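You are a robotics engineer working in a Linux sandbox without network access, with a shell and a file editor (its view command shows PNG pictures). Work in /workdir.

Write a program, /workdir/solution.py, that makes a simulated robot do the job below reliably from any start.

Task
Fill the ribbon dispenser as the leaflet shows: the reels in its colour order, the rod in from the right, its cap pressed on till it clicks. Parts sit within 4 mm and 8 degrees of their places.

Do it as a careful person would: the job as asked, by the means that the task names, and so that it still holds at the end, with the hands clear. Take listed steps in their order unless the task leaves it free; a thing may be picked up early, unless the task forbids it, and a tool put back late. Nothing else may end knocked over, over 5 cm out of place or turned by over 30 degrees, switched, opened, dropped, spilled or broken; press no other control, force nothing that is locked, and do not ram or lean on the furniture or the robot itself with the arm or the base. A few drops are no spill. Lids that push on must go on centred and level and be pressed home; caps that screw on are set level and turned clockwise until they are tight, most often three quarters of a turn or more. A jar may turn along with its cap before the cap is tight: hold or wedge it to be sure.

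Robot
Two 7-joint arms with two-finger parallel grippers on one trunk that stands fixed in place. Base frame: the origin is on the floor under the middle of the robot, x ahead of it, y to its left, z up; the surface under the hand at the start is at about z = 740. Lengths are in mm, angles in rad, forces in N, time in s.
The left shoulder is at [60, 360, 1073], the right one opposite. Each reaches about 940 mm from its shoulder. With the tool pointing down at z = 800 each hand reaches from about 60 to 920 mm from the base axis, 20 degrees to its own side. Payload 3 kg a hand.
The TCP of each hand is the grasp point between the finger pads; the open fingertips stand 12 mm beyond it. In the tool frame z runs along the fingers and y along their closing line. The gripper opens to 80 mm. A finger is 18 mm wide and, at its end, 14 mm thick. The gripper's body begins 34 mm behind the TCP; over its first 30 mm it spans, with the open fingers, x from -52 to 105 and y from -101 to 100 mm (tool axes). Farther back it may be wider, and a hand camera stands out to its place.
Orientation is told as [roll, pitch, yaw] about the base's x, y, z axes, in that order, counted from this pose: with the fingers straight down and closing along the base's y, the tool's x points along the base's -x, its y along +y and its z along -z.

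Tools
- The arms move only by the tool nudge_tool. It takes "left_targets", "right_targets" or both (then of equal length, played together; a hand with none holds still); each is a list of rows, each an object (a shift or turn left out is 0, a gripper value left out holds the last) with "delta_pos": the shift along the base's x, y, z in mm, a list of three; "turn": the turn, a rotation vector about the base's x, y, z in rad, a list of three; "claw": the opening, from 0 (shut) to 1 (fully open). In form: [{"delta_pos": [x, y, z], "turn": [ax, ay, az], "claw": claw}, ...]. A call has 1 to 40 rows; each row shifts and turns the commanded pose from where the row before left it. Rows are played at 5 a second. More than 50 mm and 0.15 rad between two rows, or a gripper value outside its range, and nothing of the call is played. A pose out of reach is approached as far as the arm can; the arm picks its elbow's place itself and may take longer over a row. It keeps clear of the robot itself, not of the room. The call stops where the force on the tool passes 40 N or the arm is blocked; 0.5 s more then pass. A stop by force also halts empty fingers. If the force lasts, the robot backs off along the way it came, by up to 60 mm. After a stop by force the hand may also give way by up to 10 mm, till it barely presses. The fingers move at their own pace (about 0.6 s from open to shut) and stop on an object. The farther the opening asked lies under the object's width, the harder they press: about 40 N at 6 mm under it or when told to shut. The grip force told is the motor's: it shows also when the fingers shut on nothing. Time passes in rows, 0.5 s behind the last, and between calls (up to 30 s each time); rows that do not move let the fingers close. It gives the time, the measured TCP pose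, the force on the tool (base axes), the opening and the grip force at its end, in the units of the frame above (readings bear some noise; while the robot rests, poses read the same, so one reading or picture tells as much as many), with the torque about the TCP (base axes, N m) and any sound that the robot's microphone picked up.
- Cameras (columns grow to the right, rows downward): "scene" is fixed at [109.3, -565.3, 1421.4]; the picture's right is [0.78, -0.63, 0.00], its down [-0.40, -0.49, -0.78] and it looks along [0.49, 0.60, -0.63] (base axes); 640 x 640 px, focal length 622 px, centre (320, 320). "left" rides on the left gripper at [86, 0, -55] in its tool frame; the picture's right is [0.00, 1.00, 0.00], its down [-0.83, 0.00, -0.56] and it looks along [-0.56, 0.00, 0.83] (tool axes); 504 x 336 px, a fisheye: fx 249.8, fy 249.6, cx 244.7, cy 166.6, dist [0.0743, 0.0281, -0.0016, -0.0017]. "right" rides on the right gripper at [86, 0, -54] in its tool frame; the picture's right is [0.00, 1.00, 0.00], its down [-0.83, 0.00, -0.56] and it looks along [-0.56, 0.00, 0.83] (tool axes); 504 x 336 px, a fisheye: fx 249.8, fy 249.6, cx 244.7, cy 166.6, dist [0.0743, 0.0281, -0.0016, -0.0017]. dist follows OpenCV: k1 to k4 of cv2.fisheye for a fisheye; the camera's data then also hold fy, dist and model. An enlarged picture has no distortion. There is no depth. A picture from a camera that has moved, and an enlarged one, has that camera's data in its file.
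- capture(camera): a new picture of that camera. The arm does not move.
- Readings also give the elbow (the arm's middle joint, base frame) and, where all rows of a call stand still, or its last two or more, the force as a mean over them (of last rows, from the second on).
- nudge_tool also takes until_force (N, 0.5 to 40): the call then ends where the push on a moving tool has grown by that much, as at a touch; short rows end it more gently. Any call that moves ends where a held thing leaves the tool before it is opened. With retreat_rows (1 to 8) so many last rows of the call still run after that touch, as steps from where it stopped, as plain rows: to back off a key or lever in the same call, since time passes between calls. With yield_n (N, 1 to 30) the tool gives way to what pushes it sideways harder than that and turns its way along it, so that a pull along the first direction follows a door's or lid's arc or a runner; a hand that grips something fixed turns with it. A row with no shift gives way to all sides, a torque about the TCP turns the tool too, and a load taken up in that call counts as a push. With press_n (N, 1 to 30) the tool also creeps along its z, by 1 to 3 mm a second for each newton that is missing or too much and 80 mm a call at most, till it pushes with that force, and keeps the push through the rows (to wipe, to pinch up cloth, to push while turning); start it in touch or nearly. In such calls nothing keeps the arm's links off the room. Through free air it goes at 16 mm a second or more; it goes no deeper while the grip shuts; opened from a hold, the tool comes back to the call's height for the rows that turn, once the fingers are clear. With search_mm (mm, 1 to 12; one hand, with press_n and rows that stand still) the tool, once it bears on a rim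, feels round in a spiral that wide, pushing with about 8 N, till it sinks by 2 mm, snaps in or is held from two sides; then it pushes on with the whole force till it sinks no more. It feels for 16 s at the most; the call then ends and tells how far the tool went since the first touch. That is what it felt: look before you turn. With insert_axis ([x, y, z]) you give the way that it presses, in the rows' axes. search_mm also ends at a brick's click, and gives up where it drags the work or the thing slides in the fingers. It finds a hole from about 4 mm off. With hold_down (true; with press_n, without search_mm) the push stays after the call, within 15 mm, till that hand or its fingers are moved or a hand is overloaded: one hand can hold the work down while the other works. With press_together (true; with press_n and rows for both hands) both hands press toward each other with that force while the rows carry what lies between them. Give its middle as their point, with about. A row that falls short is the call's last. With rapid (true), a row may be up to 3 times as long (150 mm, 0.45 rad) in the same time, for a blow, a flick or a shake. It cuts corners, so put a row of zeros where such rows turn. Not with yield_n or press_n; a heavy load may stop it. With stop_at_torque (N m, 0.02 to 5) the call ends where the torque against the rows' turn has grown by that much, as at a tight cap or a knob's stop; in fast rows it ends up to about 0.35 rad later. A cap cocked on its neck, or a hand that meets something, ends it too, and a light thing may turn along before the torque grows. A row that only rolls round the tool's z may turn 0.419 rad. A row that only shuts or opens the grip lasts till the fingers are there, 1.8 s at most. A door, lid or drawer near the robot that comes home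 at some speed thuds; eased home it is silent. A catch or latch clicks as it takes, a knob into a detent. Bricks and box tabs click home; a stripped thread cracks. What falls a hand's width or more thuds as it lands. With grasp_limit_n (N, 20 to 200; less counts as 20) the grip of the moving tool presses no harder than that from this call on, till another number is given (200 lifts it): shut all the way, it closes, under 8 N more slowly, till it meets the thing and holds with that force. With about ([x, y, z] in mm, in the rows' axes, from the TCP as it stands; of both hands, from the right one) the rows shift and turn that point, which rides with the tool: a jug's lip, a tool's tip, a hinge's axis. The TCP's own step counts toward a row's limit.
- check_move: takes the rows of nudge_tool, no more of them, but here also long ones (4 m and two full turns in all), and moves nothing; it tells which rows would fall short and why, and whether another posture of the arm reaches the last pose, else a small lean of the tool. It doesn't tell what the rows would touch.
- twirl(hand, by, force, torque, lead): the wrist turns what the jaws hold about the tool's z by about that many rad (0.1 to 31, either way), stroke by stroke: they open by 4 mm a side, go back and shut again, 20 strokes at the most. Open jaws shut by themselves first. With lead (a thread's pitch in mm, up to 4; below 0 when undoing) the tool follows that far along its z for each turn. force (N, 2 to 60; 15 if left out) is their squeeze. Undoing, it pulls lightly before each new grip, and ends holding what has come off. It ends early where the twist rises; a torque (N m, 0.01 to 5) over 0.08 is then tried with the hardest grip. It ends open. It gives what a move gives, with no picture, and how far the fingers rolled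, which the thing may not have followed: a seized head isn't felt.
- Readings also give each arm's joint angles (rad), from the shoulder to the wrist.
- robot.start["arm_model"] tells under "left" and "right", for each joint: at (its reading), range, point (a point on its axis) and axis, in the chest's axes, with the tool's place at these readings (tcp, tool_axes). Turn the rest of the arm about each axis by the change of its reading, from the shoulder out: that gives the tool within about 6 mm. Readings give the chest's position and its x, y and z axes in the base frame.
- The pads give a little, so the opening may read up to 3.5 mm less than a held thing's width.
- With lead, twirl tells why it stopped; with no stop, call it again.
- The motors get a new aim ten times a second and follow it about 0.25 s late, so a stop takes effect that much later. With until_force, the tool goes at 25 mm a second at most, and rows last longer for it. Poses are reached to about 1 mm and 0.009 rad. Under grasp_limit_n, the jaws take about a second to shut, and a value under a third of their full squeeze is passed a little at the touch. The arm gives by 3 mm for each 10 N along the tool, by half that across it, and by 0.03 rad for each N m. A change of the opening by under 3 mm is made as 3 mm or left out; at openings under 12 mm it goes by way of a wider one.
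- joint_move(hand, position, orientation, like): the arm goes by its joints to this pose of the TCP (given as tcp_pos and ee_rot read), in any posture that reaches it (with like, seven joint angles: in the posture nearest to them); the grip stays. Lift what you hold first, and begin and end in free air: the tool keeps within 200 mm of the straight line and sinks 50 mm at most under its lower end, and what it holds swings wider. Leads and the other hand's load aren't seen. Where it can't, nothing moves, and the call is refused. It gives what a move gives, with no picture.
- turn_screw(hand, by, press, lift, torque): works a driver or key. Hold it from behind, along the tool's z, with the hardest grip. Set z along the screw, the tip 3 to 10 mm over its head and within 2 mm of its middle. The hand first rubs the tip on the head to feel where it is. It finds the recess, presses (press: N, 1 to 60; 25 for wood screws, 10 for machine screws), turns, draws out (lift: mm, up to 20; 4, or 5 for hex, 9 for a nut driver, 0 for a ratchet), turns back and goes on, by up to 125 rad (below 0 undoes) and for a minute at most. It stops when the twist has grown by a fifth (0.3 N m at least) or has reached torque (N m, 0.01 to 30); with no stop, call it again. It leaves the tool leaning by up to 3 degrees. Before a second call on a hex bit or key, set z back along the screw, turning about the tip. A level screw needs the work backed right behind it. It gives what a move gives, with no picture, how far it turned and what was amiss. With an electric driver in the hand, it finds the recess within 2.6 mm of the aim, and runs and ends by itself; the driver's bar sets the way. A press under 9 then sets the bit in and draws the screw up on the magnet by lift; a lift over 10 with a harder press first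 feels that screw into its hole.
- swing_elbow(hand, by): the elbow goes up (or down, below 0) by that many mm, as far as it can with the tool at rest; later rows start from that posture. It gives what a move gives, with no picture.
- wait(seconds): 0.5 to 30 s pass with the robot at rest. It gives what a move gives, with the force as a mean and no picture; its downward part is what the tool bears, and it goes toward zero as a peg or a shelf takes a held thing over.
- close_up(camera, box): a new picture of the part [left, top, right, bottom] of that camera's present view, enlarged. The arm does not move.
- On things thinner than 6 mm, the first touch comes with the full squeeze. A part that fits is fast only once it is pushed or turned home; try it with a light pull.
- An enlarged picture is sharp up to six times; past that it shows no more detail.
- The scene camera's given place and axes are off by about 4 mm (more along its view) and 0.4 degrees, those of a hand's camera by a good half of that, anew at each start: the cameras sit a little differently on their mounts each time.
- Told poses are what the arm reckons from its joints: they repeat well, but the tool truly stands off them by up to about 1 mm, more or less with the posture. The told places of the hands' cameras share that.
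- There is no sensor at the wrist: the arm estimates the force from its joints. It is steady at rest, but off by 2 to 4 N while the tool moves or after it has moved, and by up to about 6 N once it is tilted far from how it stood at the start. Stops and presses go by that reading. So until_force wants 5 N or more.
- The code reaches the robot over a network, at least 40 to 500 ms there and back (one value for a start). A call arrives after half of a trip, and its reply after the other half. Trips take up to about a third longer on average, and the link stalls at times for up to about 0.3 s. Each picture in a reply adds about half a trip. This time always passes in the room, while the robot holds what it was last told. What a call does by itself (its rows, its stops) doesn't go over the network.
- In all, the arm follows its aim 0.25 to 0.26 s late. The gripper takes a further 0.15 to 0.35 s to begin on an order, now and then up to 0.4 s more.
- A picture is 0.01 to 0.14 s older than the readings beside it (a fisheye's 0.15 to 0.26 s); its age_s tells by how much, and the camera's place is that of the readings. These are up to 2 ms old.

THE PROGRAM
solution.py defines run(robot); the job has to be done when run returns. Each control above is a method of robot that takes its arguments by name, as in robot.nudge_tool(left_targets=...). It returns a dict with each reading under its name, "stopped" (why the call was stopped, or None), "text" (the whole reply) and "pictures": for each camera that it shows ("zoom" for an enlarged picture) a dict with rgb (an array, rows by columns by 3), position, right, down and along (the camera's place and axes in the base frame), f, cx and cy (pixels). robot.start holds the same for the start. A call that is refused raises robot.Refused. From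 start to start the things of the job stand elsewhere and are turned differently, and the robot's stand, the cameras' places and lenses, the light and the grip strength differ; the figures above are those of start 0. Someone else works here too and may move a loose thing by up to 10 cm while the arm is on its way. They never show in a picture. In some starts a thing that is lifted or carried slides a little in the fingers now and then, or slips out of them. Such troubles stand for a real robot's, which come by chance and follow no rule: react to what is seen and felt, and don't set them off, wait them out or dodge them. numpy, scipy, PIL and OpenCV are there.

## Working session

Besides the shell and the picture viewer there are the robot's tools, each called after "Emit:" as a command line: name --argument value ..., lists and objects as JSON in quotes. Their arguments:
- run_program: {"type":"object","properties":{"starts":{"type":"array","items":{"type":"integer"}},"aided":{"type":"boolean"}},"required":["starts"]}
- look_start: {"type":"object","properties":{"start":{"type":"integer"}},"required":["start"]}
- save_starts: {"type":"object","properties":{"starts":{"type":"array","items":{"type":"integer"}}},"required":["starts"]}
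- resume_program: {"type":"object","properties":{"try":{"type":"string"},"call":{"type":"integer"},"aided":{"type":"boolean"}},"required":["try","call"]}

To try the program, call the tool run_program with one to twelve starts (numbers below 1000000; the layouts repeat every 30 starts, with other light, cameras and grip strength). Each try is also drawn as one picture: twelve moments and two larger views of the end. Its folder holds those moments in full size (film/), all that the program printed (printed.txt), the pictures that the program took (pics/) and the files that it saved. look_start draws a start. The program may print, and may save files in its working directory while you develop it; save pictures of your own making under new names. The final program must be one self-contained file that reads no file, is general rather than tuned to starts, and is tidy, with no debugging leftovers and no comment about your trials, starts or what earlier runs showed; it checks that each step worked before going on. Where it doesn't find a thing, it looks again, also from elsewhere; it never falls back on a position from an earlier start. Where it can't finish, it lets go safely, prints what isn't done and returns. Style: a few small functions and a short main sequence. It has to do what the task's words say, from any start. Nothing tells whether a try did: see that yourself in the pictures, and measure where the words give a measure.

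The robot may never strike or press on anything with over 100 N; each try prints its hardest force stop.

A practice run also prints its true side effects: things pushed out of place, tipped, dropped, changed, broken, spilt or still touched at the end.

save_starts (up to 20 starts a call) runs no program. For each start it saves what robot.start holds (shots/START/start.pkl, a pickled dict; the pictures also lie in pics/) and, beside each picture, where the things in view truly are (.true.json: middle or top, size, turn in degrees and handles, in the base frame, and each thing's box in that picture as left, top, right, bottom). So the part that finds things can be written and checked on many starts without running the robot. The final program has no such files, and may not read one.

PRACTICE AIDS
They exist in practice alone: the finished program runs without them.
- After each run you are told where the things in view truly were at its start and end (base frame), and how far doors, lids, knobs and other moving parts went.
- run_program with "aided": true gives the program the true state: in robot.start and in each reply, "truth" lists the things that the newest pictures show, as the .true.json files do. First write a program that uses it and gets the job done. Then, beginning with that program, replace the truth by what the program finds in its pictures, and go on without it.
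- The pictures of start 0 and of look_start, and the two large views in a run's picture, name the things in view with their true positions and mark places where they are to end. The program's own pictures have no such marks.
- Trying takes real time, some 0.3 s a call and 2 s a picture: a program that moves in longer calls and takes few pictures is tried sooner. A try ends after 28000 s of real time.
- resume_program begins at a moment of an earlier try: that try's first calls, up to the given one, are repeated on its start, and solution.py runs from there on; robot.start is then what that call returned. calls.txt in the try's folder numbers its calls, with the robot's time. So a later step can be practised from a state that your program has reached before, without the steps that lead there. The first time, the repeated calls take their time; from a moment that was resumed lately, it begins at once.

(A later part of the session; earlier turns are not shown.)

```bash
cd /workdir && grep -h "INJECT\|slipped" runs/029_*/log.txt | grep -v "MISHAP in" | cut -c1-170; echo; grep -n "INJECT\|slipped" runs/029_start109/log.txt | head -3; awk '/slipped/{f=1} f' runs/029_start109/log.txt | head -70 | cut -c1-210
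```

```text
[145 t257 cpu16] INJECT divider row 1 of 9 hand in box frame [-28.6  13.9 108.8] []
[147 t263 cpu16] PRINT Mishap: the divider slipped from the fingers
[187 t334 cpu17] INJECT divider row 4 of 9 hand in box frame [ -0.8 -40.9 108.8] []
[189 t340 cpu17] PRINT Mishap: the divider slipped from the fingers
[187 t370 cpu17] INJECT divider row 6 of 17 hand in box frame [-96.6  54.9  67.9] []
[189 t377 cpu17] PRINT Mishap: the divider slipped from the fingers
[359 t627 cpu34] PRINT Mishap: the green reel slipped from the fingers
[170 t265 cpu16] INJECT divider row 1 of 15 hand in box frame [-115.4  175.4   67.1] []
[172 t270 cpu16] PRINT Mishap: the divider slipped from the fingers
[173 t332 cpu16] INJECT divider row 0 of 15 hand in box frame [-119.9  206.4   67.3] []
[175 t338 cpu16] PRINT Mishap: the divider slipped from the fingers
[229 t457 cpu31] INJECT divider row 1 of 9 hand in box frame [-28.3 -41.1 109. ] []
[231 t463 cpu31] PRINT Mishap: the divider slipped from the fingers
[462 t966 cpu65] PRINT Mishap: the blue reel slipped from the fingers
[141 t224 cpu17] INJECT divider row 8 of 13 hand in box frame [-85.5  12.8 108.1] []
[143 t231 cpu17] PRINT Mishap: the divider slipped from the fingers
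[267 t459 cpu36] PRINT Mishap: the red reel slipped from the fingers
[388 t682 cpu56] PRINT Mishap: the green reel slipped from the fingers
[238 t374 cpu17] INJECT red reel row 2 of 9 hand in box frame [-10.2  55.  120.7] []
[240 t379 cpu17] PRINT Mishap: the red reel slipped from the fingers
[121 t192 cpu17] INJECT divider row 4 of 11 hand in box frame [-86.1  41.   67.7] []
[123 t198 cpu17] PRINT Mishap: the divider slipped from the fingers
[184 t330 cpu34] PRINT Mishap: the divider slipped from the fingers
[246 t445 cpu50] INJECT divider row 1 of 9 hand in box frame [-27.9  13.7 108.8] []
[248 t451 cpu50] PRINT Mishap: the divider slipped from the fingers
[417 t763 cpu71] PRINT Mishap: the yellow reel slipped from the fingers
[479 t881 cpu86] INJECT green reel row 17 of 26 hand in box frame [-33.4 293.3  53.1] []
[481 t890 cpu86] PRINT Mishap: the green reel slipped from the fingers

122:[187 t334 cpu17] INJECT divider row 4 of 9 hand in box frame [ -0.8 -40.9 108.8] []
123:[189 t340 cpu17] MISHAP in fit the divider slipped from the fingers
124:[189 t340 cpu17] PRINT Mishap: the divider slipped from the fingers
[189 t340 cpu17] MISHAP in fit the divider slipped from the fingers
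[189 t340 cpu17] PRINT Mishap: the divider slipped from the fingers
[189 t340 cpu17] locate divider
[190 t340 cpu17] watch left ok pic 190 dispenser white q 0.89 at [661.8  24.5 748.4  -0.3  -0.1  -0. ] moved 0.7 err [1.8 0.5 0.4] (y-90.0 t0)
[195 t351 cpu17] untwist left [-0.438, 0.415, 0.935, 1.969, 0.007, 0.634, -0.899] [-0.148, -0.183, 0.005, 2.417, 0.005, 0.909, -0.148] None
[206 t370 cpu17] untwist left [0.609, 0.51, -0.005, 1.491, -0.089, 1.121, 1.344] [-0.091, -0.183, -0.051, 2.417, -0.012, 0.909, -0.136] None
[209 t377 cpu31] fit pic 198 divider wood q 0.21 0.87 0.86 0.86 at [661.7 -13.6 787.7 -29.1  89.7 152.8] moved 2.2 err [ 0.7 -0.6  1.7] (y-92.0 t90)
[210 t377 cpu31] watch right ok pic 210 divider wood q 0.92 at [660.5 -14.5 786.7 112.4  89.7 -66. ] moved 0.5 err [-0.5 -1.5  0.7] (y-92.0 t90)
[210 t377 cpu31] FALLEN True [ -1.1 -39.   38.3 112.7  89.7 -66. ] err [-0.5 -1.5  0.7] (y-92.0 t90)
[213 t396 cpu31] watch right ok pic 213 dispenser white q 0.89 at [659.9  24.3 747.9  -0.3  -0.1   0. ] moved 2.0 err [-0.1  0.3 -0.1] (y-90.0 t0)
[218 t407 cpu31] untwist right [1.292, 0.951, -0.988, 1.138, 0.326, 1.485, 1.773] [0.005, -0.197, -0.035, 2.433, -0.009, 0.906, -0.024] None
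[230 t425 cpu45] FALLEN True [  1.  -38.4  38.3  91.3  89.4 -87.6] err [-0.3 -1.1  0.2] (y-92.0 t90)
[232 t444 cpu45] untwist right [-0.593, 0.414, 1.045, 2.018, -0.01, 0.639, -0.935] [-0.026, -0.197, -0.002, 2.431, -0.003, 0.908, -0.024] None
[233 t444 cpu45] PLAN divider right hand [664.5 -14.2 822.2  -1.4   0.    0. ] to [ 623.8 -100.1  816.    -1.4    0.     0. ] regrasp w 4
[236 t452 cpu45] watch right ok pic 236 divider wood q 0.91 at [ 661.9  -13.4  785.5 -179.   -88.3  177.1] moved 2.1 err [ 0.9 -0.4 -0.5] (y-92.0 t90)
[240 t458 cpu45]   aim [-0.2 -0.9 -0.7] [ 0.4 -0.1  0.1]
[241 t462 cpu45]   feel left 0.0 [-0.2  0.6  1.5] F [-0.3  2.3 -1.3]
[244 t466 cpu45]   aim [-0.1  0.3  0.3] [-0.1 -0.1 -0. ]
[245 t468 cpu45] took divider gap 3.1 [665.2 -14.  822.1  -2.   -1.7   0. ]
[247 t471 cpu45] hold pic 247 divider wood q 0.97 at [617.3 -99.7 802.   -8.2 -88.7   6.8] moved 3.2 err [-0.7  0.3  2. ] (y-91.0 t88)
[247 t471 cpu45]   grip [34.2  0.3 -5.8  4.  88.7  3.6] gap 3.1
[249 t477 cpu45] nudge_tool ['right_targets'] stopped in row 14 (right hand): the force on the tool changed by as much as was asked; the commanded pose now  ('right', [625.8, -99.6, 816.3], [0.0, 1.7, -0.7], 3.
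[249 t477 cpu45]   feel left 7.1 [-0.   0.2  7.1] F [ 0.   1.7 -0.7]
[249 t477 cpu45] release [625.8 -99.6 816.3  -1.4  -1.2  -0.5] F [ 0.   1.7 -0.7]
[251 t480 cpu45] locate divider
[252 t480 cpu45] watch right ok pic 252 divider wood q 0.96 at [ 620.1 -100.   780.8  -11.5  -89.9   10.1] moved 0.9 err [-0.9 -0.   0.8] (y-91.0 t90)
[253 t480 cpu46] PLAN divider right hand [ 623.9 -100.1  816.8   -1.4    0.1    0. ] to [ 623.8 -100.1  816.    -1.4    0.1    0. ] regrasp w 4
[256 t485 cpu46] watch right ok pic 256 divider wood q 0.96 at [ 620.  -100.   781.1  -18.3  -89.9   16.8] moved 0.3 err [-1.  -0.   1.1] (y-91.0 t90)
[260 t491 cpu46]   aim [0.2 0.1 0.5] [0.1 0.1 0.2]
[261 t495 cpu46]   feel left 0.0 [-0.5 -0.1 -0.4] F [-0.2  1.9 -1. ]
[262 t496 cpu46]   aim [ 0.   0.1 -0.4] [ 0.1 -0.1 -0.2]
[263 t498 cpu46] took divider gap 3.1 [ 623.8 -100.1  816.5   -1.4   -0.1   -0.2]
[265 t501 cpu46] hold pic 265 divider wood q 0.96 at [ 620.3 -100.8  800.5  -73.8  -89.8   72.4] moved 0.4 err [-0.7 -0.8  0.5] (y-91.0 t90)
[265 t501 cpu46]   grip [35.6  0.5 -3.9 13.5 89.8 13.1] gap 3.1
[267 t507 cpu46] nudge_tool ['right_targets'] stopped in row 17 (right hand): the force on the tool changed by as much as was asked; the commanded pose now  ('right', [623.7, -98.7, 816.8], [-0.7, 2.1, -0.4], 3
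[267 t507 cpu46]   feel left 6.2 [-0.3  0.9  6.1] F [-0.7  2.1 -0.4]
[267 t507 cpu46] release [623.7 -98.7 816.8  -1.4   0.3  -0.5] F [-0.7  2.1 -0.4]
[269 t510 cpu46] locate divider
[270 t510 cpu46] watch right ok pic 270 divider wood q 0.96 at [619.4 -99.6 781.  -49.6 -89.9  48.2] moved 1.1 err [-0.6  0.4  1. ] (y-91.0 t90)
[271 t510 cpu46] PLAN divider right hand [623.1 -99.7 817.   -1.4   0.    0. ] to [ 623.8 -100.1  816.    -1.4    0.     0. ] regrasp w 4
[274 t515 cpu46] watch right ok pic 274 divider wood q 0.95 at [619.4 -99.7 780.7 -62.4 -89.8  61. ] moved 0.3 err [-0.6  0.3  0.7] (y-91.0 t90)
[276 t518 cpu46]   aim [-0.   0.4 -0.3] [ 0.4  0.  -0. ]
[277 t522 cpu46]   feel left 0.0 [ 0.5 -0.   0.2] F [-0.8  2.  -0.3]
[278 t523 cpu46]   aim [-0.2 -0.   0.2] [ 0.4 -0.  -0. ]
[279 t525 cpu46] took divider gap 3.1 [623.  -99.8 816.8  -1.    0.2   0.1]
[281 t527 cpu46] hold pic 281 divider wood q 0.97 at [ 619.6  -99.8  800.7 -104.9  -89.6  103.7] moved 0.6 err [-0.4  0.2  0.7] (y-91.0 t90)
[281 t527 cpu46]   grip [ 35.6   0.3  -3.6 128.3  89.7 127.9] gap 3.1
[283 t534 cpu46] nudge_tool ['right_targets'] stopped in row 17 (right hand): the force on the tool changed by as much as was asked; the commanded pose now  ('right', [624.2, -99.2, 816.6], [-0.5, 2.0, -1.6], 3
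[283 t534 cpu46]   feel left 6.1 [0.5 0.6 6. ] F [-0.5  2.  -1.6]
[283 t534 cpu46] release [624.2 -99.2 816.6  -1.5   0.2  -0.4] F [-0.5  2.  -1.6]
[285 t537 cpu46] locate divider
[286 t537 cpu46] watch right ok pic 286 divider wood q 0.96 at [ 620.4 -100.   780.7 -106.5  -89.9  104.9] moved 0.7 err [-0.6 -0.   0.7] (y-92.0 t90)
[287 t537 cpu47] PLAN divider right hand [ 624.1 -100.1  816.7   -1.6   -0.     0. ] to [ 623.7 -100.1  816.    -1.6   -0.     0. ] regrasp w 4
[290 t542 cpu47] watch right ok pic 290 divider wood q 0.96 at [620.6 -99.9 780.9 -83.4 -90.   81.8] moved 0.3 err [-0.4  0.1  0.9] (y-92.0 t90)
[292 t545 cpu47]   aim [-0.1  0.1  0.2] [0.1 0.1 0.3]
[293 t549 cpu47]   feel left 0.0 [-0.2  0.6  0.7] F [-1.5  2.  -0.9]
[297 t554 cpu47]   aim [-0.5  0.5 -0.5] [ 0.1 -0.2 -0.1]
[298 t557 cpu47] took divider gap 3.1 [624.  -99.5 816.5  -1.5  -0.2  -0.1]
[300 t559 cpu47] hold pic 300 divider wood q 0.96 at [ 620.2 -101.   800.6   72.8  -89.7  -74.4] moved 0.7 err [-0.8  0.   0.6] (y-92.0 t90)
[300 t559 cpu47]   grip [35.6  0.4 -3.5 11.9 89.7 12.1] gap 3.1
[302 t565 cpu47] nudge_tool ['right_targets'] stopped in row 15 (right hand): the force on the tool changed by as much as was asked; the commanded pose now  ('right', [623.1, -99.9, 816.3], [-0.6, 2.7, -1.3], 3
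[302 t565 cpu47]   feel left 5.7 [-0.4 -0.2  5.6] F [-0.6  2.7 -1.3]
[302 t565 cpu47] release [623.1 -99.9 816.3  -1.5  -0.6   0.2] F [-0.6  2.7 -1.3]
[304 t568 cpu47] locate divider
[305 t568 cpu47] watch right ok pic 305 divider wood q 0.96 at [620.4 -99.8 780.8 -19.9 -89.9  18.3] moved 0.8 err [-0.6  0.2  0.8] (y-92.0 t90)
[306 t568 cpu47] PLAN divider right hand [624.2 -99.9 816.8  -1.6   0.1   0. ] to [ 623.8 -100.1  816.    -1.6    0.1    0. ] regrasp w 4
[309 t573 cpu47] watch right ok pic 309 divider wood q 0.96 at [620.2 -99.9 780.9  -5.1 -89.9   3.5] moved 0.2 err [-0.8  0.1  0.9] (y-92.0 t90)
[311 t576 cpu47]   aim [ 0.5 -0.1 -0. ] [ 0.   0.1 -0.1]
[312 t580 cpu47]   feel left 0.0 [-0.   0.   0.1] F [-0.7  0.9 -1.5]
[313 t581 cpu47]   aim [-0.1 -0.1  0.1] [ 0.  -0.3  0.2]
```

```bash
cd /workdir && awk '/slipped/{f=1} f' runs/029_start111/log.txt | grep -v "aim\|feel\|untwist" | head -60 | cut -c1-210
```

```text
[189 t377 cpu17] MISHAP in fit the divider slipped from the fingers
[189 t377 cpu17] PRINT Mishap: the divider slipped from the fingers
[189 t377 cpu17] locate divider
[192 t381 cpu17] watch left ok pic 192 dispenser white q 0.87 at [609.5 -75.  748.2   0.4  -0.1  -0. ] moved 1.0 err [-0.5 -1.   0.2] (y-90.0 t0)
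[212 t419 cpu35] FALLEN True [-103.4   86.1    2.8  179.9    0.3  -90.2] err [-1.6 -0.7  1. ] (y-24.0 t90)
[215 t444 cpu36] PLAN divider left hand [505.4  10.3 761.3   0.4  -0.    0. ] to [580.  120.  756.1 -29.6  -0.    0. ] regrasp w 47
[218 t451 cpu36] watch left ok pic 218 divider wood q 0.97 at [ 505.4   10.5  751.1 -179.2   -0.1  -89.9] moved 0.5 err [-1.6 -0.5  1.1] (y-24.0 t90)
[225 t466 cpu36] took divider gap 46.0 [505.5  10.5 761.7   1.1   0.2   0.2]
[227 t469 cpu36] hold pic 227 divider wood q 0.97 at [579.8 118.7 769.5 150.3  -0.  -90. ] moved 0.9 err [-1.2 -0.3  0.5] (y52.0 t90)
[227 t469 cpu36]   grip [  0.7 -10.5  -0.5 179.8   0.3 -89.7] gap 46.0
[229 t476 cpu36] nudge_tool ['left_targets'] stopped in row 16 (left hand): the force on the tool changed by as much as was asked; the commanded pose now l ('left', [580.6, 120.5, 761.6], [-0.7, 0.2, 0.9], 46.0
[229 t476 cpu36] release [580.6 120.5 761.6 -29.4   0.2   0.3] F [-0.7  0.2  0.9]
[231 t479 cpu36] locate divider
[232 t479 cpu36] watch left ok pic 232 divider wood q 0.97 at [580.6 120.  751.1 150.4  -0.  -89.8] moved 1.2 err [-1.4 -0.   1.1] (y-111.0 t90)
[233 t479 cpu38] PLAN divider left hand [580.6 120.  761.3 -29.6   0.   -0. ] to [580.  120.  756.1 -29.6   0.   -0. ] regrasp w 47
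[236 t487 cpu38] watch left ok pic 236 divider wood q 0.97 at [580.3 119.9 751.  150.4  -0.  -89.8] moved 0.3 err [-1.7 -0.1  1. ] (y-111.0 t90)
[240 t497 cpu38] took divider gap 46.0 [580.7 120.4 761.4 -29.8  -0.2  -0.2]
[242 t499 cpu38] hold pic 242 divider wood q 0.96 at [579.5 119.1 770.  150.3  -0.  -89.9] moved 0.8 err [-1.5  0.1  1. ] (y88.0 t90)
[242 t499 cpu38]   grip [   0.4   -9.9   -0.6 -179.7   -0.1  -90.1] gap 46.0
[244 t506 cpu38] nudge_tool ['left_targets'] stopped in row 16 (left hand): the force on the tool changed by as much as was asked; the commanded pose now l ('left', [580.2, 120.4, 761.2], [-0.3, -0.2, 0.4], 46.
[244 t506 cpu38] release [580.2 120.4 761.2 -29.8  -0.2  -0.2] F [-0.3 -0.2  0.4]
[246 t510 cpu38] locate divider
[247 t510 cpu38] watch left ok pic 247 divider wood q 0.97 at [580.2 119.3 751.1 150.3  -0.  -89.8] moved 1.2 err [-0.8 -0.7  1.1] (y-111.0 t90)
[248 t510 cpu40] PLAN divider left hand [580.2 119.3 761.3 -29.7   0.   -0. ] to [580.  120.  756.1 -29.7   0.   -0. ] regrasp w 47
[251 t517 cpu40] watch left ok pic 251 divider wood q 0.97 at [580.1 119.4 751.1 150.3  -0.  -89.8] moved 0.1 err [-0.9 -0.6  1.1] (y-111.0 t90)
[258 t532 cpu40] took divider gap 46.0 [580.3 119.2 760.9 -29.8  -0.1  -0.1]
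[260 t534 cpu40] hold pic 260 divider wood q 0.97 at [579.5 119.3 770.6 150.3  -0.1 -89.9] moved 0.6 err [-1.5  0.3  1.6] (y134.0 t90)
[260 t534 cpu40]   grip [  -0.3   -9.2   -0.5 -179.8   -0.1  -90. ] gap 46.0
[262 t541 cpu40] nudge_tool ['left_targets'] stopped in row 17 (left hand): the force on the tool changed by as much as was asked; the commanded pose now l ('left', [581.1, 121.2, 760.7], [-0.2, -0.5, 1.0], 46.
[262 t541 cpu40] release [581.1 121.2 760.7 -29.8  -0.3   0.3] F [-0.2 -0.5  1. ]
[264 t545 cpu40] locate divider
[265 t545 cpu40] watch left ok pic 265 divider wood q 0.97 at [580.5 120.4 750.8 150.3  -0.  -89.8] moved 0.9 err [-1.5 -0.6  0.8] (y-112.0 t90)
[266 t545 cpu42] PLAN divider left hand [580.5 120.4 761.3 -29.7   0.   -0. ] to [580.  120.  756.1 -29.7   0.   -0. ] regrasp w 47
[269 t552 cpu42] watch left ok pic 269 divider wood q 0.97 at [580.3 120.5 750.9 150.3  -0.  -89.8] moved 0.2 err [-1.7 -0.5  0.9] (y-112.0 t90)
[273 t562 cpu42] took divider gap 46.0 [580.6 120.7 760.9 -29.8  -0.3   0.3]
[275 t565 cpu42] hold pic 275 divider wood q 0.97 at [579.6 118.9 770.5 150.3  -0.  -89.8] moved 1.0 err [-1.4 -0.1  1.5] (y-120.0 t90)
[275 t565 cpu42]   grip [   0.4   -9.6   -0.7 -179.7   -0.1  -89.5] gap 46.0
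[277 t571 cpu42] nudge_tool ['left_targets'] stopped in row 16 (left hand): the force on the tool changed by as much as was asked; the commanded pose now l ('left', [581.0, 120.7, 760.7], [-0.4, -0.2, -0.3], 46
[277 t571 cpu42] release [581.  120.7 760.7 -29.8  -0.3   0.3] F [-0.4 -0.2 -0.3]
[279 t575 cpu42] locate divider
[280 t575 cpu42] watch left ok pic 280 divider wood q 0.97 at [580.7 120.1 751.  150.3  -0.1 -89.8] moved 1.0 err [-1.3  0.1  1. ] (y-112.0 t90)
[281 t575 cpu44] PLAN divider left hand [580.7 120.1 761.3 -29.7   0.   -0. ] to [580.  120.  756.1 -29.7   0.   -0. ] regrasp w 47
[284 t582 cpu44] watch left ok pic 284 divider wood q 0.97 at [580.6 119.8 751.  150.3  -0.1 -89.9] moved 0.3 err [-1.4 -0.2  1. ] (y-112.0 t90)
[294 t602 cpu44] took divider gap 46.0 [579.6 119.8 761.6 -29.9   0.2   0.1]
[296 t604 cpu44] hold pic 296 divider wood q 0.96 at [580.5 119.2 770.3 150.4   0.2 -90.1] moved 0.9 err [-1.5  0.2  1.3] (y13.0 t90)
[296 t604 cpu44]   grip [  0.9  -9.8  -0.7 179.9  -0.2 -90. ] gap 46.0
[298 t611 cpu44] nudge_tool ['left_targets'] stopped in row 16 (left hand): the force on the tool changed by as much as was asked; the commanded pose now l ('left', [579.8, 120.5, 761.0], [-0.8, 0.0, 1.8], 46.0
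[298 t611 cpu44] release [579.8 120.5 761.  -29.8   0.3  -0.1] F [-0.8  0.   1.8]
[300 t614 cpu44] MISHAP in fit the divider does not come to its place
[300 t614 cpu44] PRINT Mishap: the divider does not come to its place
[300 t614 cpu44] locate divider
[301 t614 cpu44] watch left ok pic 301 divider wood q 0.97 at [579.2 120.1 751.3 150.3  -0.  -89.8] moved 1.3 err [-1.8  0.1  1.3] (y-111.0 t90)
[302 t614 cpu46] PLAN divider left hand [579.2 120.1 761.3 -29.7   0.   -0. ] to [580.  120.  756.1 -29.7   0.   -0. ] regrasp w 47
[305 t622 cpu47] watch left ok pic 305 divider wood q 0.97 at [579.4 120.  751.2 150.3  -0.  -89.8] moved 0.2 err [-1.6  0.   1.2] (y-111.0 t90)
[314 t640 cpu47] took divider gap 46.0 [579.  120.2 761.5 -29.8  -0.3   0.2]
[316 t642 cpu47] hold pic 316 divider wood q 0.96 at [579.6 119.7 770.2 150.3  -0.  -90. ] moved 0.7 err [-1.4 -0.3  1.2] (y57.0 t90)
[316 t642 cpu47]   grip [   0.1   -9.9   -0.5 -179.6   -0.1  -89.8] gap 46.0
[318 t649 cpu47] nudge_tool ['left_targets'] stopped in row 14 (left hand): the force on the tool changed by as much as was asked; the commanded pose now l ('left', [580.3, 120.2, 761.1], [0.2, -0.1, 0.1], 46.0
[318 t649 cpu47] release [580.3 120.2 761.1 -29.8  -0.3   0.2] F [ 0.2 -0.1  0.1]
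[320 t652 cpu47] locate divider
```

```bash
cd /workdir && awk '/INJECT/{f=1} f' runs/029_start122/log.txt | grep -v "aim\|feel\|untwist" | head -24 | cut -c1-210; echo; awk '/PLAN cap/{f=1} f' runs/029_start119/log.txt | grep -v "squeeze" | head -50 | cut -c1-230; echo; grep -B12 -A14 "PRINT Mishap" runs/029_start103/log.txt | cut -c1-220
```

```text
[238 t374 cpu17] INJECT red reel row 2 of 9 hand in box frame [-10.2  55.  120.7] []
[239 t378 cpu17] nudge_tool ['right_targets'] heard: thud, thud ('right', [651.1, 79.8, 869.3], [-0.2, -0.7, 0.7], 0.0)
[240 t379 cpu17] MISHAP in fit the red reel slipped from the fingers
[240 t379 cpu17] PRINT Mishap: the red reel slipped from the fingers
[240 t379 cpu17] locate red reel
[241 t379 cpu17] watch right ok pic 241 dispenser white q 0.88 at [661.   25.5 748.2   0.3  -0.    0. ] moved 0.6 err [ 1.  -0.6  0.2] (y-90.0 t0)
[261 t408 cpu34] FALLEN False [-0.1 54.2 94.7 -0.1  0.2  0.1] err [ -66.3 -201.3   84.9] (y73.0 t0)
[325 t509 cpu38] MISHAP in locate the red reel cannot be found
[325 t509 cpu38] MISHAP in fit the red reel cannot be found
[325 t509 cpu38] PRINT Mishap: the red reel cannot be found
[325 t509 cpu38] locate red reel
[328 t514 cpu38] watch right ok pic 328 dispenser white q 0.91 at [661.2  25.6 748.1   0.3  -0.1   0. ] moved 0.2 err [ 1.2 -0.4  0.1] (y-90.0 t0)
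[348 t541 cpu53] FALLEN False [-0.3 54.  94.7 -0.1  0.2  0.1] err [ -66.3 -201.3   84.9] (y73.0 t0)
[412 t641 cpu57] MISHAP in locate the red reel cannot be found
[412 t641 cpu57] MISHAP in fit the red reel cannot be found
[412 t641 cpu57] PRINT Mishap: the red reel cannot be found
[412 t641 cpu57] locate red reel
[415 t646 cpu57] watch right ok pic 415 dispenser white q 0.91 at [661.   25.4 748.3   0.3  -0.1   0. ] moved 0.3 err [ 1.  -0.6  0.3] (y-90.0 t0)
[435 t674 cpu72] FALLEN False [-0.1 54.2 94.6 -0.1  0.2  0.1] err [ -66.3 -201.3   84.9] (y73.0 t0)
[499 t775 cpu77] MISHAP in locate the red reel cannot be found
[499 t775 cpu77] MISHAP in fit the red reel cannot be found
[499 t775 cpu77] PRINT Mishap: the red reel cannot be found
[499 t775 cpu77] locate red reel
[502 t780 cpu77] watch right ok pic 502 dispenser white q 0.90 at [661.1  25.6 748.2   0.3  -0.1   0. ] moved 0.2 err [ 1.1 -0.4  0.2] (y-90.0 t0)

[606 t1027 cpu74] PLAN cap left hand [545.4   8.3 765.   -1.5 -29.   -0. ] to [707.6 119.1 781.8  92.5  61.    0. ] final w 22
[609 t1031 cpu74] watch left ok pic 609 cap black q 0.96 at [545.8   7.8 758.1 -89.7  -0.1  89.9] moved 0.9 err [-0.2 -0.2  1.1] (y-107.0 t0)
[613 t1037 cpu74]   aim [ 0.4  0.  -0.4] [-0.3  0.  -0.3]
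[614 t1040 cpu74]   feel left 0.0 [0.4 0.3 0.3] F [0.6 0.2 0. ]
[615 t1041 cpu74]   aim [0.2 0.1 0. ] [ 0. -0.  0.]
[616 t1043 cpu74] took cap gap 21.2 [545.9   7.9 765.6  -1.5 -29.    0. ]
[617 t1050 cpu74] nudge_tool ['left_targets'] stopped in row 30 (left hand): the force on the tool passed its limit at 40 N (the readings are from after the ('left', [626.5, 155.3, 782.5], [-0.4, -0.1, -1.7], 21.2)
[617 t1050 cpu74] MISHAP in fit stopped in row 30 (left hand): the force on the tool passed its limit at 40 N (the readings are from after the stop); the commanded pose is now the measured one
[617 t1050 cpu74] PRINT Mishap: stopped in row 30 (left hand): the force on the tool passed its limit at 40 N (the readings are from after the stop); the commanded pose is now the measured one
[619 t1054 cpu75] hold pic 619 cap black q 0.64 0.67 at [659.4 318.8 779.6   2.6  -0.2  -0.5] moved 4.1 err [ 0.4 -0.2  1.6] (y2.0 t90)
[619 t1054 cpu75]   grip [ 0.3  9.  -0.8 89.8 60.5  0. ] gap 21.2
[619 t1054 cpu75] PRINT While putting down: the cap has turned in the fingers
[620 t1056 cpu75] nudge_tool ['left_targets'] stopped in row 7 (left hand): the force on the tool changed by as much as was asked; the commanded pose now li ('left', [659.0, 327.3, 763.8], [-1.0, -0.4, 1.2], 21.2)
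[620 t1056 cpu75]   feel left 23.8 [-0.3 -0.5 23.8] F [-1.  -0.4  1.2]
[620 t1056 cpu75] release [659.  327.3 763.8  92.3  60.9  -0.1] F [-1.  -0.4  1.2]
[622 t1059 cpu75] locate cap
[623 t1059 cpu75] watch left ok pic 623 cap black q 0.87 at [657.5 317.1 760.3   1.2   3.2  -1.4] moved 4.8 err [ 0.5 -0.9  1.3] (y1.0 t90)
[625 t1065 cpu75] untwist left [-1.258, 0.764, 1.236, 1.96, 0.415, 1.004, 1.26] [-0.162, -0.183, 0.019, 2.417, 0.003, 0.909, -0.147] None
[626 t1065 cpu75] PLAN cap left hand [657.3 324.6 764.2  91.2  45.   -0.1] to [707.6 119.1 784.8  92.5  45.    0. ] final w 22
[629 t1073 cpu75] watch left FAIL pic 629 cap black q 0.13 0.33 0.25 0.15 at [ 680.6  333.9  754.3 -178.5   -2.8  -13.2] moved 6.2 err [21.6 86.9 -4.7] (y8.0 t90)
[631 t1076 cpu75] watch left FAIL pic 631 cap black q 0.11 at [657.9 313.9 760.5   2.2  -0.9   5.4] moved 4.3 err [-1.1 66.9  1.5] (y8.0 t90)
[631 t1076 cpu75] MISHAP in take the cap has moved
[631 t1076 cpu75] MISHAP in fit the cap has moved
[631 t1076 cpu75] PRINT Mishap: the cap has moved
[631 t1076 cpu75] locate cap
[632 t1076 cpu75] watch left FAIL pic 632 cap black q 0.11 0.20 at [679.9 322.9 760.6  -5.2 -17.7   9.4] moved 3.6 err [20.9 75.9  1.6] (y8.0 t90)
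[635 t1082 cpu75] watch left FAIL pic 635 cap black q 0.15 0.10 at [659.  314.6 755.9   1.1   5.4   2.4] moved 5.0 err [-0.  67.6 -3.1] (y8.0 t90)
[638 t1086 cpu75] watch left FAIL pic 638 cap black q 0.08 at [657.1 314.8 761.3  -0.1  -2.9   3.5] moved 3.0 err [-1.9 67.8  2.3] (y8.0 t90)
[641 t1090 cpu76] watch left FAIL pic 641 cap black q 0.07 at [660.1 316.  751.9   0.6  -1.4 -11.4] moved 9.7 err [ 1.1 69.  -7.1] (y8.0 t90)
[644 t1094 cpu76] watch left ok pic 644 dispenser white q 0.89 at [712.4  27.1 748.3   2.6  -0.1  -0. ] moved 1.0 err [ 0.3 -0.9  0.3] (y-88.0 t0)
[649 t1104 cpu76] untwist left [-1.33, 0.374, 1.255, 2.091, 0.103, 0.86, -1.485] [-0.143, -0.182, 0.0, 2.416, -0.002, 0.908, -0.14] None
[664 t1123 cpu99] FALLEN False [-41.5 292.2  11.9  -1.3  -0.1  -0. ] err [-1.5 70.1  1.3] (y8.0 t90)
[665 t1123 cpu100] search pic 665 cap black q 0.80 0.60 0.57 0.51 at [658.8 246.9 758.8   7.9   4.   -0.4] moved 3.3 err [-0.2 -0.1 -0.2] (y8.0 t90)
[668 t1153 cpu100] watch left ok pic 668 cap black q 0.72 0.53 0.50 0.48 at [658.3 246.3 760.6   8.1  -8.6  -0. ] moved 2.0 err [-0.7 -0.7  1.6] (y8.0 t90)
[669 t1153 cpu100] PLAN cap left hand [657.4 253.7 766.4 102.1  44.9   5.7] to [708.2 118.6 785.3  92.6  45.    0. ] final w 22
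[672 t1161 cpu100] watch left ok pic 672 cap black q 0.88 at [658.7 246.1 760.9   7.9   4.7  -0. ] moved 0.6 err [-0.3 -0.9  1.9] (y8.0 t90)
[673 t1163 cpu100]   aim [ 0.1  0.  -0.3] [ 0.1 -0.  -0.1]
[674 t1166 cpu100]   feel left 0.0 [-0.3 -0.1 -0.7] F [-0.7  0.2  0. ]
[678 t1171 cpu100]   aim [-0.3 -0.2 -0.3] [-0.3 -0.1  0.2]
[679 t1173 cpu100] took cap gap 21.2 [657.6 253.4 766.1 101.5  44.8   5.6]
[681 t1175 cpu101] watch left ok pic 681 dispenser white q 0.89 at [712.5  26.6 749.    2.6  -0.   -0.1] moved 0.8 err [ 0.5 -1.3  1. ] (y-88.0 t0)
[682 t1175 cpu101] hold pic 682 cap black q 0.86 at [626.8 147.4 782.7   3.2   0.1  -0.1] moved 0.4 err [-0.2 -0.6  1.7] (y3.0 t90)
[682 t1175 cpu101]   grip [ 0.4  7.3  5.  89.1 44.8 -0.1] gap 21.2
[686 t1186 cpu101] watch right ok pic 686 rod wood q 0.72 at [715.5 -56.3 781.6   3.   -0.1   2.9] moved 7.2 err [-0.7  0.5  4.6] (y3.0 t90)
[690 t1192 cpu101]   aim [ 0.3 -0.2  0.1] [-0.1  0.4 -0.1]
[691 t1195 cpu101]   feel left 0.0 [ 0.1 -0.1  0. ] F [3.5 3.2 1.4]
[692 t1196 cpu101]   aim [ 0.1 -0.2  0. ] [ 0.1 -0.1  0. ]
[693 t1198 cpu101] took rod gap 21.0 [716.  -64.5 783.6 -86.8  44.9   0.2]
[694 t1198 cpu101] watch left ok pic 694 dispenser white q 0.94 at [712.1  26.5 749.4   2.5   0.   -0.1] moved 0.5 err [ 0.1 -1.4  1.4] (y-88.0 t0)
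[695 t1198 cpu101] hold pic 695 cap black q 0.81 at [708.3 130.5 783.6   2.5   0.1  -0.2] moved 0.2 err [ 0.3 -0.5  1.6] (y3.0 t90)

[200 t328 cpu17] watch left ok pic 200 dispenser white q 0.92 at [660.   27.1 748.8  -0.1  -0.    0. ] moved 0.4 err [-0.   2.   0.8] (y-90.0 t0)
[200 t328 cpu17] locate divider
[201 t328 cpu17] watch left ok pic 201 divider wood q 0.96 at [658.8 -14.3 779.1  -0.2   0.2  -0. ] moved 1.1 err [-0.2  1.7  2.1] (y-90.0 t0)
[201 t328 cpu17] SEATED divider [ -0.5 -41.2  29.5   0.   -0.    0. ] apart 0.0
[203 t334 cpu17] untwist left [0.476, 0.621, 0.171, 1.307, -0.105, 1.223, 0.651] [-0.133, -0.183, -0.014, 2.417, -0.005, 0.908, -0.14] None
[204 t334 cpu17] PLAN red reel right hand [ 733.9 -246.4  764.9   44.5  -28.     0. ] to [ 643.2 -245.6  777.1  -60.    62.     0. ] regrasp w 56
[207 t341 cpu18] watch right ok pic 207 reel red q 0.88 at [ 734.9 -246.1  758.4  -32.7    0.1   89.9] moved 0.6 err [-0.1 -1.1  0.4] (y-90.0 t0)
[208 t343 cpu18]   aim [ 0.2 -0.3  0. ] [-0.  -0.2  0.2]
[209 t346 cpu18] nudge_tool ['right_targets'] stopped in row 12 (right hand): the force on the tool changed by as much as was asked; the commanded pose now  ('right', [734.1, -247.0, 782.7], [1.9, 1.1, 4.6], 72.0)
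[209 t346 cpu18]   feel left 17.8 [-0.1 -0.2 17.8] F [1.9 1.1 4.6]
[209 t346 cpu18] MISHAP in take the fingers met something on the way to the red reel
[209 t346 cpu18] MISHAP in fit the fingers met something on the way to the red reel
[209 t346 cpu18] PRINT Mishap: the fingers met something on the way to the red reel
[209 t346 cpu18] locate red reel
[210 t346 cpu18] watch right FAIL pic 210 reel red q 0.00 at [ 732.1 -244.   756.5  -49.     7.7   75. ] moved 9.5 err [ 49.1 -30.   -1.5] (y-89.0 t0)
[213 t350 cpu18] watch right FAIL pic 213 reel red q 0.08 at [ 733.  -246.6  763.1  -44.2    1.2   86.4] moved 6.5 err [ 50.  -32.6   5.1] (y-89.0 t0)
[216 t354 cpu18] watch right FAIL pic 216 reel red q 0.00 at [ 732.3 -243.9  761.9  -45.1   -7.3   88.4] moved 7.1 err [ 49.3 -29.9   3.9] (y-89.0 t0)
[219 t358 cpu18] watch right FAIL pic 219 reel red q 0.00 at [ 735.2 -248.7  757.7  -45.2    2.    89.6] moved 2.9 err [ 52.2 -34.7  -0.3] (y-89.0 t0)
[222 t362 cpu18] watch right ok pic 222 dispenser white q 0.87 at [660.3  24.6 748.3  -0.1  -0.1   0. ] moved 2.5 err [ 0.3 -0.4  0.3] (y-90.0 t0)
[224 t368 cpu18] untwist right [1.471, 0.531, -0.935, 1.869, 0.278, 0.595, 0.48] [-0.016, -0.197, -0.01, 2.433, -0.002, 0.904, -0.023] None
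[239 t388 cpu32] FALLEN True [  23.1 -239.4    9.7  173.4    0.   -89.5] err [-0.  -0.8 -0. ] (y-89.0 t0)
[241 t407 cpu32] untwist right [-0.963, 0.609, 1.098, 1.824, -0.154, 0.88, -1.206] [-0.017, -0.195, -0.009, 2.433, -0.005, 0.902, -0.023] None
[242 t407 cpu32] PLAN red reel right hand [ 682.  -214.7  764.5   -6.7  -28.    -0. ] to [ 643.2 -225.6  777.1  -60.    62.     0. ] regrasp w 56
[245 t413 cpu33] watch right ok pic 245 reel red q 0.86 at [ 682.7 -214.8  758.5  -99.9    0.1   90. ] moved 0.6 err [-0.3 -0.8  0.5] (y-89.0 t0)
[249 t418 cpu33]   aim [0.2 0.6 0.5] [-0.1 -0.2  0.2]
[250 t422 cpu33]   feel left 0.0 [ 0.3  0.6 -0.8] F [ 1.8 -0.3  2.2]
[252 t424 cpu33]   aim [ 0.3 -0.   0.1] [ 0.2 -0.3 -0. ]
```

```bash
cd /workdir && cat t23.py; echo ------; cat t29.py; echo ------; grep -H "FALLEN True" runs/0[12]*/log.txt | wc -l; for d in runs/0{19,20,21,22,23,24,29}_*; do awk -v d=${d#runs/} '/INJECT/{inj=1} /PRINT Mishap: .*slipped/{s=$0; sub(/.*Mishap: the /,"",s); sub(/ slipped.*/,"",s); w=1; i=inj; inj=0} w&&/FALLEN|SEATED|PLAN/{x=$0; sub(/^\[[^]]*\] /,"",x); print d, (i?"inj ":"REAL"), s, "|", substr(x,1,75); w=0}' $d/log.txt; done
```

```text
import pickle,time
exec(open('/workdir/final.py').read())
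np.set_printoptions(precision=1,suppress=True,linewidth=200)
class R: pass
def bench_for(s):
    r=R(); r.start=pickle.load(open(f'shots/{s}/start.pkl','rb')); return Bench(r)
def restore(run,k):
    st=pickle.load(open(f'runs/{run}/states.pkl','rb'))[k]; b=bench_for(0)
    for p,(pose,known,inbox) in zip(b.parts,st['parts']): p.place(pose,b.box if inbox else None,known)
    b.mat=Shape([st['mat']],spacing=2000); b.holders=[(eval(a),p) for a,p in st['holders']]
    for a,(pose,home,gap) in zip(b.arms,st['arms']): a.pose,a.home,a.gap=pose,home,gap
    return b,b.parts[st['part']],st['goal']
def synth(bx,by,n_in=2):
    b=bench_for(0); b.box.place(frame(bx,by,748)); b.mat=Shape([block((bx-190,bx+110),(by-350,by+350),(0,2000))],spacing=2000)
    for a in b.arms: a.home[1,3]=by+400*a.side; a.pose=a.home
    for k,d in enumerate(b.dividers):
        p=frame(bx-125,by+154+42*k,771.5); b.holders.append((RAILS,p))
        d.place(b.box.pose@frame(y=SLOTS[k],z=29.5),b.box) if k<n_in else d.place(p)
    b.rod.place(frame(bx-125,by-280,764)); b.holders.append((STANDS,b.rod.pose))
    b.leaflet.place(frame(bx+170,by,740))
    return b
def show(b,part,goal,n=6):
    t=time.time(); k=0
    for arm,pose,grip,spot in islice(chain(ways(b,part,goal,(8,1.5)),ways(b,part,goal,(0,-1.5))),n):
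        k+=1; print('  ',arm.name,figures(hand_for(b,part,pose,grip)[0]),'gap %.0f'%hand_for(b,part,pose,grip)[1],'w %.0f'%part.width(grip),'->','goal' if spot is goal else figures(spot))
    print(k,'ways, t %.1f'%(time.time()-t))
if __name__=='__main__':
    b=synth(711,26); part=b.dividers[2]; part.place(frame(609.5,87.1,751.2,-.3,-.2,90)); b.cap.place(frame(546,8,757,roll=90))
    goal=b.box.pose@frame(y=SLOTS[2],z=29.5)
    show(b,part,goal)
    for n_in,y,yaw in (0,4,87),(0,15,90),(0,25,90),(1,-14,90),(2,-25,90):
        b=synth(560,75,n_in); part=b.dividers[n_in]; part.place(b.box.pose@frame(0,y,8,yaw,0,90)); print(n_in,y)
        show(b,part,b.box.pose@frame(y=SLOTS[n_in],z=29.5),2)
------
exec(open('t23.py').read().split("if __name__")[0])
import sys
b,part,goal=restore(sys.argv[1],int(sys.argv[2])); print(pickle.load(open(f'runs/{sys.argv[1]}/states.pkl','rb'))[int(sys.argv[2])]['n'],part.name,figures(part.pose)); show(b,part,goal,4)
------
68
019_start11 REAL divider | FALLEN True [ -6.9  50.6  37.7 -30.1  32.5 -47.4] err [ 0.3 -0.3  1.1] (y-9
019_start16 REAL red reel | FALLEN True [  44.4 -261.6    9.9  -95.3   -0.1  -90.1] err [ 1.  -0.3 -0.2
019_start16 REAL green reel | FALLEN False [-86.2   0.8  69.2  -0.2   0.1   0.3] err [-1.8 -0.6 42.5] (y1
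019_start22 REAL divider | FALLEN False [-85.2  14.3  89.4   0.   -0.1  -0.1] err [-2.6  0.1 66.8] (y-
019_start29 REAL divider | FALLEN False [-90.4  15.2  47.9  -0.3   0.1   0.3] err [ 11.4 -44.4  47.7] 
019_start7 REAL yellow reel | FALLEN False [-62.4 106.6  89.5 -16.5   8.1   0. ] err [-11.7 -40.6  62. ] 
019_start7 REAL yellow reel | FALLEN False [-60.3 114.6  89.7 -16.9  11.4   0.1] err [-10.6 -38.5  62.2] 
022_start15 REAL divider | FALLEN True [-109.2  142.2   25.7 -179.3    0.    -0.6] err [-0.7 -1.5  2.6
022_start20 REAL yellow reel | FALLEN True [ -26.1  170.9   29.2  148.7  -43.1 -179.9] err [-0.6  0.3  1.5
022_start24 REAL blue reel | FALLEN True [  13.9 -144.8   27.8   32.9   57.6 -179.2] err [-0.2  0.6 -0.4
023_start30 REAL pink reel | FALLEN True [ -17.5  290.    29.   146.3  -35.8 -180. ] err [-0.4 -0.2  1.4
023_start30 REAL pink reel | FALLEN True [ -49.8   98.6   28.6  164.5  -24.1 -180. ] err [-0.7 -0.   1.3
023_start30 inj  rod | FALLEN True [ -56.  -200.9   10.3    5.6  -48.8   -4. ] err [ 0.7 -0.5 -1.3
023_start30 inj  cap | FALLEN False [-25.1   6.2  95.6 -41.2   0.1  40.8] err [639.7 178.8 787.5] 
023_start31 REAL divider | FALLEN True [-97.8  45.5   1.5  -0.2  -0.4  90.5] err [ 0.4 -0.   0. ] (y-1
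023_start31 REAL red reel | FALLEN True [  13.8 -248.    10.6  104.7    0.3   89.9] err [ 0.8 -0.2  0.3
023_start31 inj  rod | FALLEN False [  -0.3 -113.1   95.3   -0.     0.1    0.3] err [-133.6    9.6
023_start34 inj  rod | FALLEN True [   1.  -232.3   12.2  162.7   45.4  156.9] err [-0.5  1.1 -0.6
023_start36 inj  cap | FALLEN True [-155.6   30.3    8.6  -34.    -0.    90.1] err [0.7 0.8 0.4] (
023_start38 inj  rod | FALLEN True [-123.6 -278.9   15.5 -179.6  -62.2  179.8] err [ 0.6  0.2 -0.5
023_start38 inj  cap | FALLEN True [-76.8  43.1   9.6 -51.6   0.   90. ] err [0.5 0.8 1.3] (y98.0 
023_start39 REAL green reel | FALLEN True [-48.  319.6   9.8 151.7   0.5  91. ] err [ 0.9  0.1 -0.1] (y-1
023_start39 inj  rod | FALLEN True [   1.7 -136.8   12.  -145.9  -35.9  131.6] err [ 0.5 -0.5  0.2
023_start40 inj  rod | FALLEN True [   1.  -112.8   64.5  179.1   -2.2  179.7] err [-1.   0.3  0.3
023_start40 inj  cap | FALLEN False [-154.9   91.4   59.1  -24.     0.2   74.1] err [29.2 12.4 50.
023_start42 inj  rod | FALLEN True [   0.1 -264.6   10.7  172.6  -68.1 -172.5] err [ 1.5 -0.8 -1.7
023_start45 inj  rod | FALLEN False [   0.  -113.7   94.9   -0.1    0.1    0.4] err [-4.7 -0.3 30.
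023_start51 REAL red reel | FALLEN True [   4.4 -268.8   27.7 -150.1   44.7   -0.7] err [ 1.2  0.4 -0.2
023_start51 REAL pink reel | FALLEN True [ 19.8 258.2  11.2 175.5  -0.4 -89.4] err [0.7 0.  1.2] (y-41.0
023_start51 inj  rod | FALLEN True [-163.1 -275.9   10.   -13.8   27.9    2.9] err [ 0.8  0.3 -1.1
023_start51 inj  cap | FALLEN True [-165.    37.5    9.5  -25.1   -0.    90. ] err [-0.5  0.7  0.7
024_start60 inj  rod | FALLEN True [ -56.  -271.6   10.7   10.     0.    -2.4] err [ 0.5  0.3 -0.8
024_start60 inj  cap | FALLEN True [ -51.7 -112.4    9.6  152.8    0.    89. ] err [ 0.6 -0.6  0.7
024_start61 REAL yellow reel | FALLEN True [ 69.5 189.   11.6 131.4  -0.  -89.1] err [-0.4 -1.2  2.1] (y-1
024_start61 inj  rod | FALLEN True [  21.9 -258.6   11.3   19.5   -0.    -2.5] err [ 0.2  0.8 -0.6
024_start61 inj  cap | FALLEN False [-52.4 117.8  57.5  -0.3   0.3  -1.5] err [24.8 -8.2 47.5] (y0
024_start64 inj  rod | FALLEN True [  26.  -257.6   11.3   20.     0.    -2.6] err [ 0.9  0.4 -0.3
024_start64 inj  cap | FALLEN True [-79.   99.6   9.6  48.9  -0.1  90. ] err [ 0.9 -0.2  1. ] (y-9
024_start69 inj  rod | FALLEN True [-123.3 -278.3   15.1    0.4   -0.    -0. ] err [ 1.2  0.8 -1.1
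024_start69 inj  cap | FALLEN False [ -0.4 104.1  57.9  -0.1  -0.1   0.2] err [ -6.4 -10.5  47.8] 
024_start72 inj  rod | FALLEN True [-124.5 -279.1   15.4    0.3   -0.     0.1] err [-0.4  0.  -0.7
024_start72 inj  cap | FALLEN True [-181.    98.8   10.6  176.3   -0.    88.9] err [-1.2  0.1  1.5
024_start78 inj  rod | FALLEN True [   3.8 -266.8   10.6    0.2   -0.    -2.5] err [ 0.5 -0.5 -1.1
024_start78 inj  cap | FALLEN False [-93.5 119.3  48.8   4.8  -0.2  39.4] err [ 4.2  9.9 40.5] (y1
024_start86 REAL divider | FALLEN True [-90.4  13.4   1.5  -0.1  -0.2  90.2] err [-0.6 -0.7  0.2] (y-1
024_start86 REAL yellow reel | FALLEN True [ 27.6 120.7  28.3  -2.5  -0.    0.6] err [-0.6 -0.1  1. ] (y-3
024_start86 inj  rod | FALLEN True [-124.3 -278.6   15.6    0.4   -0.     0.1] err [-0.3  1.1 -0.8
024_start86 inj  cap | FALLEN True [-116.7   96.9    9.9   88.1    0.1   90. ] err [-0.8  0.3  1.3
024_start88 inj  rod | FALLEN True [-127.9 -278.5   15.5   -0.7   -0.    -0.1] err [ 0.  -0.4 -0.6
024_start88 inj  cap | FALLEN False [-86.  118.6  52.  -11.7  -0.1  12.6] err [ -3.8 -20.6  43.6] 
029_start101 inj  divider | FALLEN True [-86.3  12.5  23.8   0.8   0.1   0.4] err [ 0.  -0.6  1.4] (y-9
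029_start109 inj  divider | FALLEN True [ -1.1 -39.   38.3 112.7  89.7 -66. ] err [-0.5 -1.5  0.7] (y-9
029_start111 inj  divider | FALLEN True [-103.4   86.1    2.8  179.9    0.3  -90.2] err [-1.6 -0.7  1. 
029_start113 REAL green reel | FALLEN True [-86.9   1.3  28.6  -0.2  -0.    0. ] err [-0.6 -0.3  1.2] (y0.
029_start115 inj  divider | FALLEN True [-125.3  238.1   24.5    0.6   -0.6    0.8] err [ 0.8 -1.5  2.2
029_start117 inj  divider | FALLEN True [-123.4  236.9   25.3  179.9    0.4   -0.9] err [ 0.5 -0.8  3.1
029_start117 inj  divider | FALLEN True [-87.4 -42.4  23.4 179.4   0.   -0. ] err [-0.7 -0.4  1.2] (y-9
029_start117 REAL blue reel | FALLEN True [  36.6 -173.4   10.1  136.6    0.   -89.6] err [-0.4 -0.5 -0. 
029_start119 inj  divider | FALLEN True [-86.1  10.1  24.4   0.   -0.2   0.7] err [-0.6 -1.1  1.7] (y-9
029_start119 REAL red reel | FALLEN True [  11.  -245.1   27.7 -179.9   -0.    -0.3] err [ 0.2  0.7 -0.3
029_start119 REAL green reel | FALLEN True [-62.2 118.7  27.8   0.7   0.    0.5] err [-0.  -0.5  0.5] (y1.
029_start122 inj  red reel | FALLEN False [-0.1 54.2 94.7 -0.1  0.2  0.1] err [ -66.3 -201.3   84.9] (y7
029_start124 inj  divider | FALLEN True [-96.6  47.    2.2 180.    0.1 -90.3] err [-1.  -0.2  0.5] (y83
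029_start124 REAL divider | FALLEN True [-108.4   77.5   24.4  -20.7    0.1    0.4] err [-0.7 -1.   1.5
029_start124 inj  divider | FALLEN True [-84.8  13.6  24.2   0.8   0.1   0.1] err [-0.1 -1.5  1.5] (y-9
029_start124 REAL yellow reel | FALLEN True [-116.9   91.6   28.8  149.7    0.    -1. ] err [-1.5 -0.3  0.7
029_start124 inj  green reel | FALLEN True [ -65.4  281.3   10.2 -168.6   -0.   -89.7] err [-0.8 -0.1  0.3awk: fatal: cannot open file `runs/020_start11/log.txt' for reading: No such file or directory
awk: fatal: cannot open file `runs/021_start11/log.txt' for reading: No such file or directory
```

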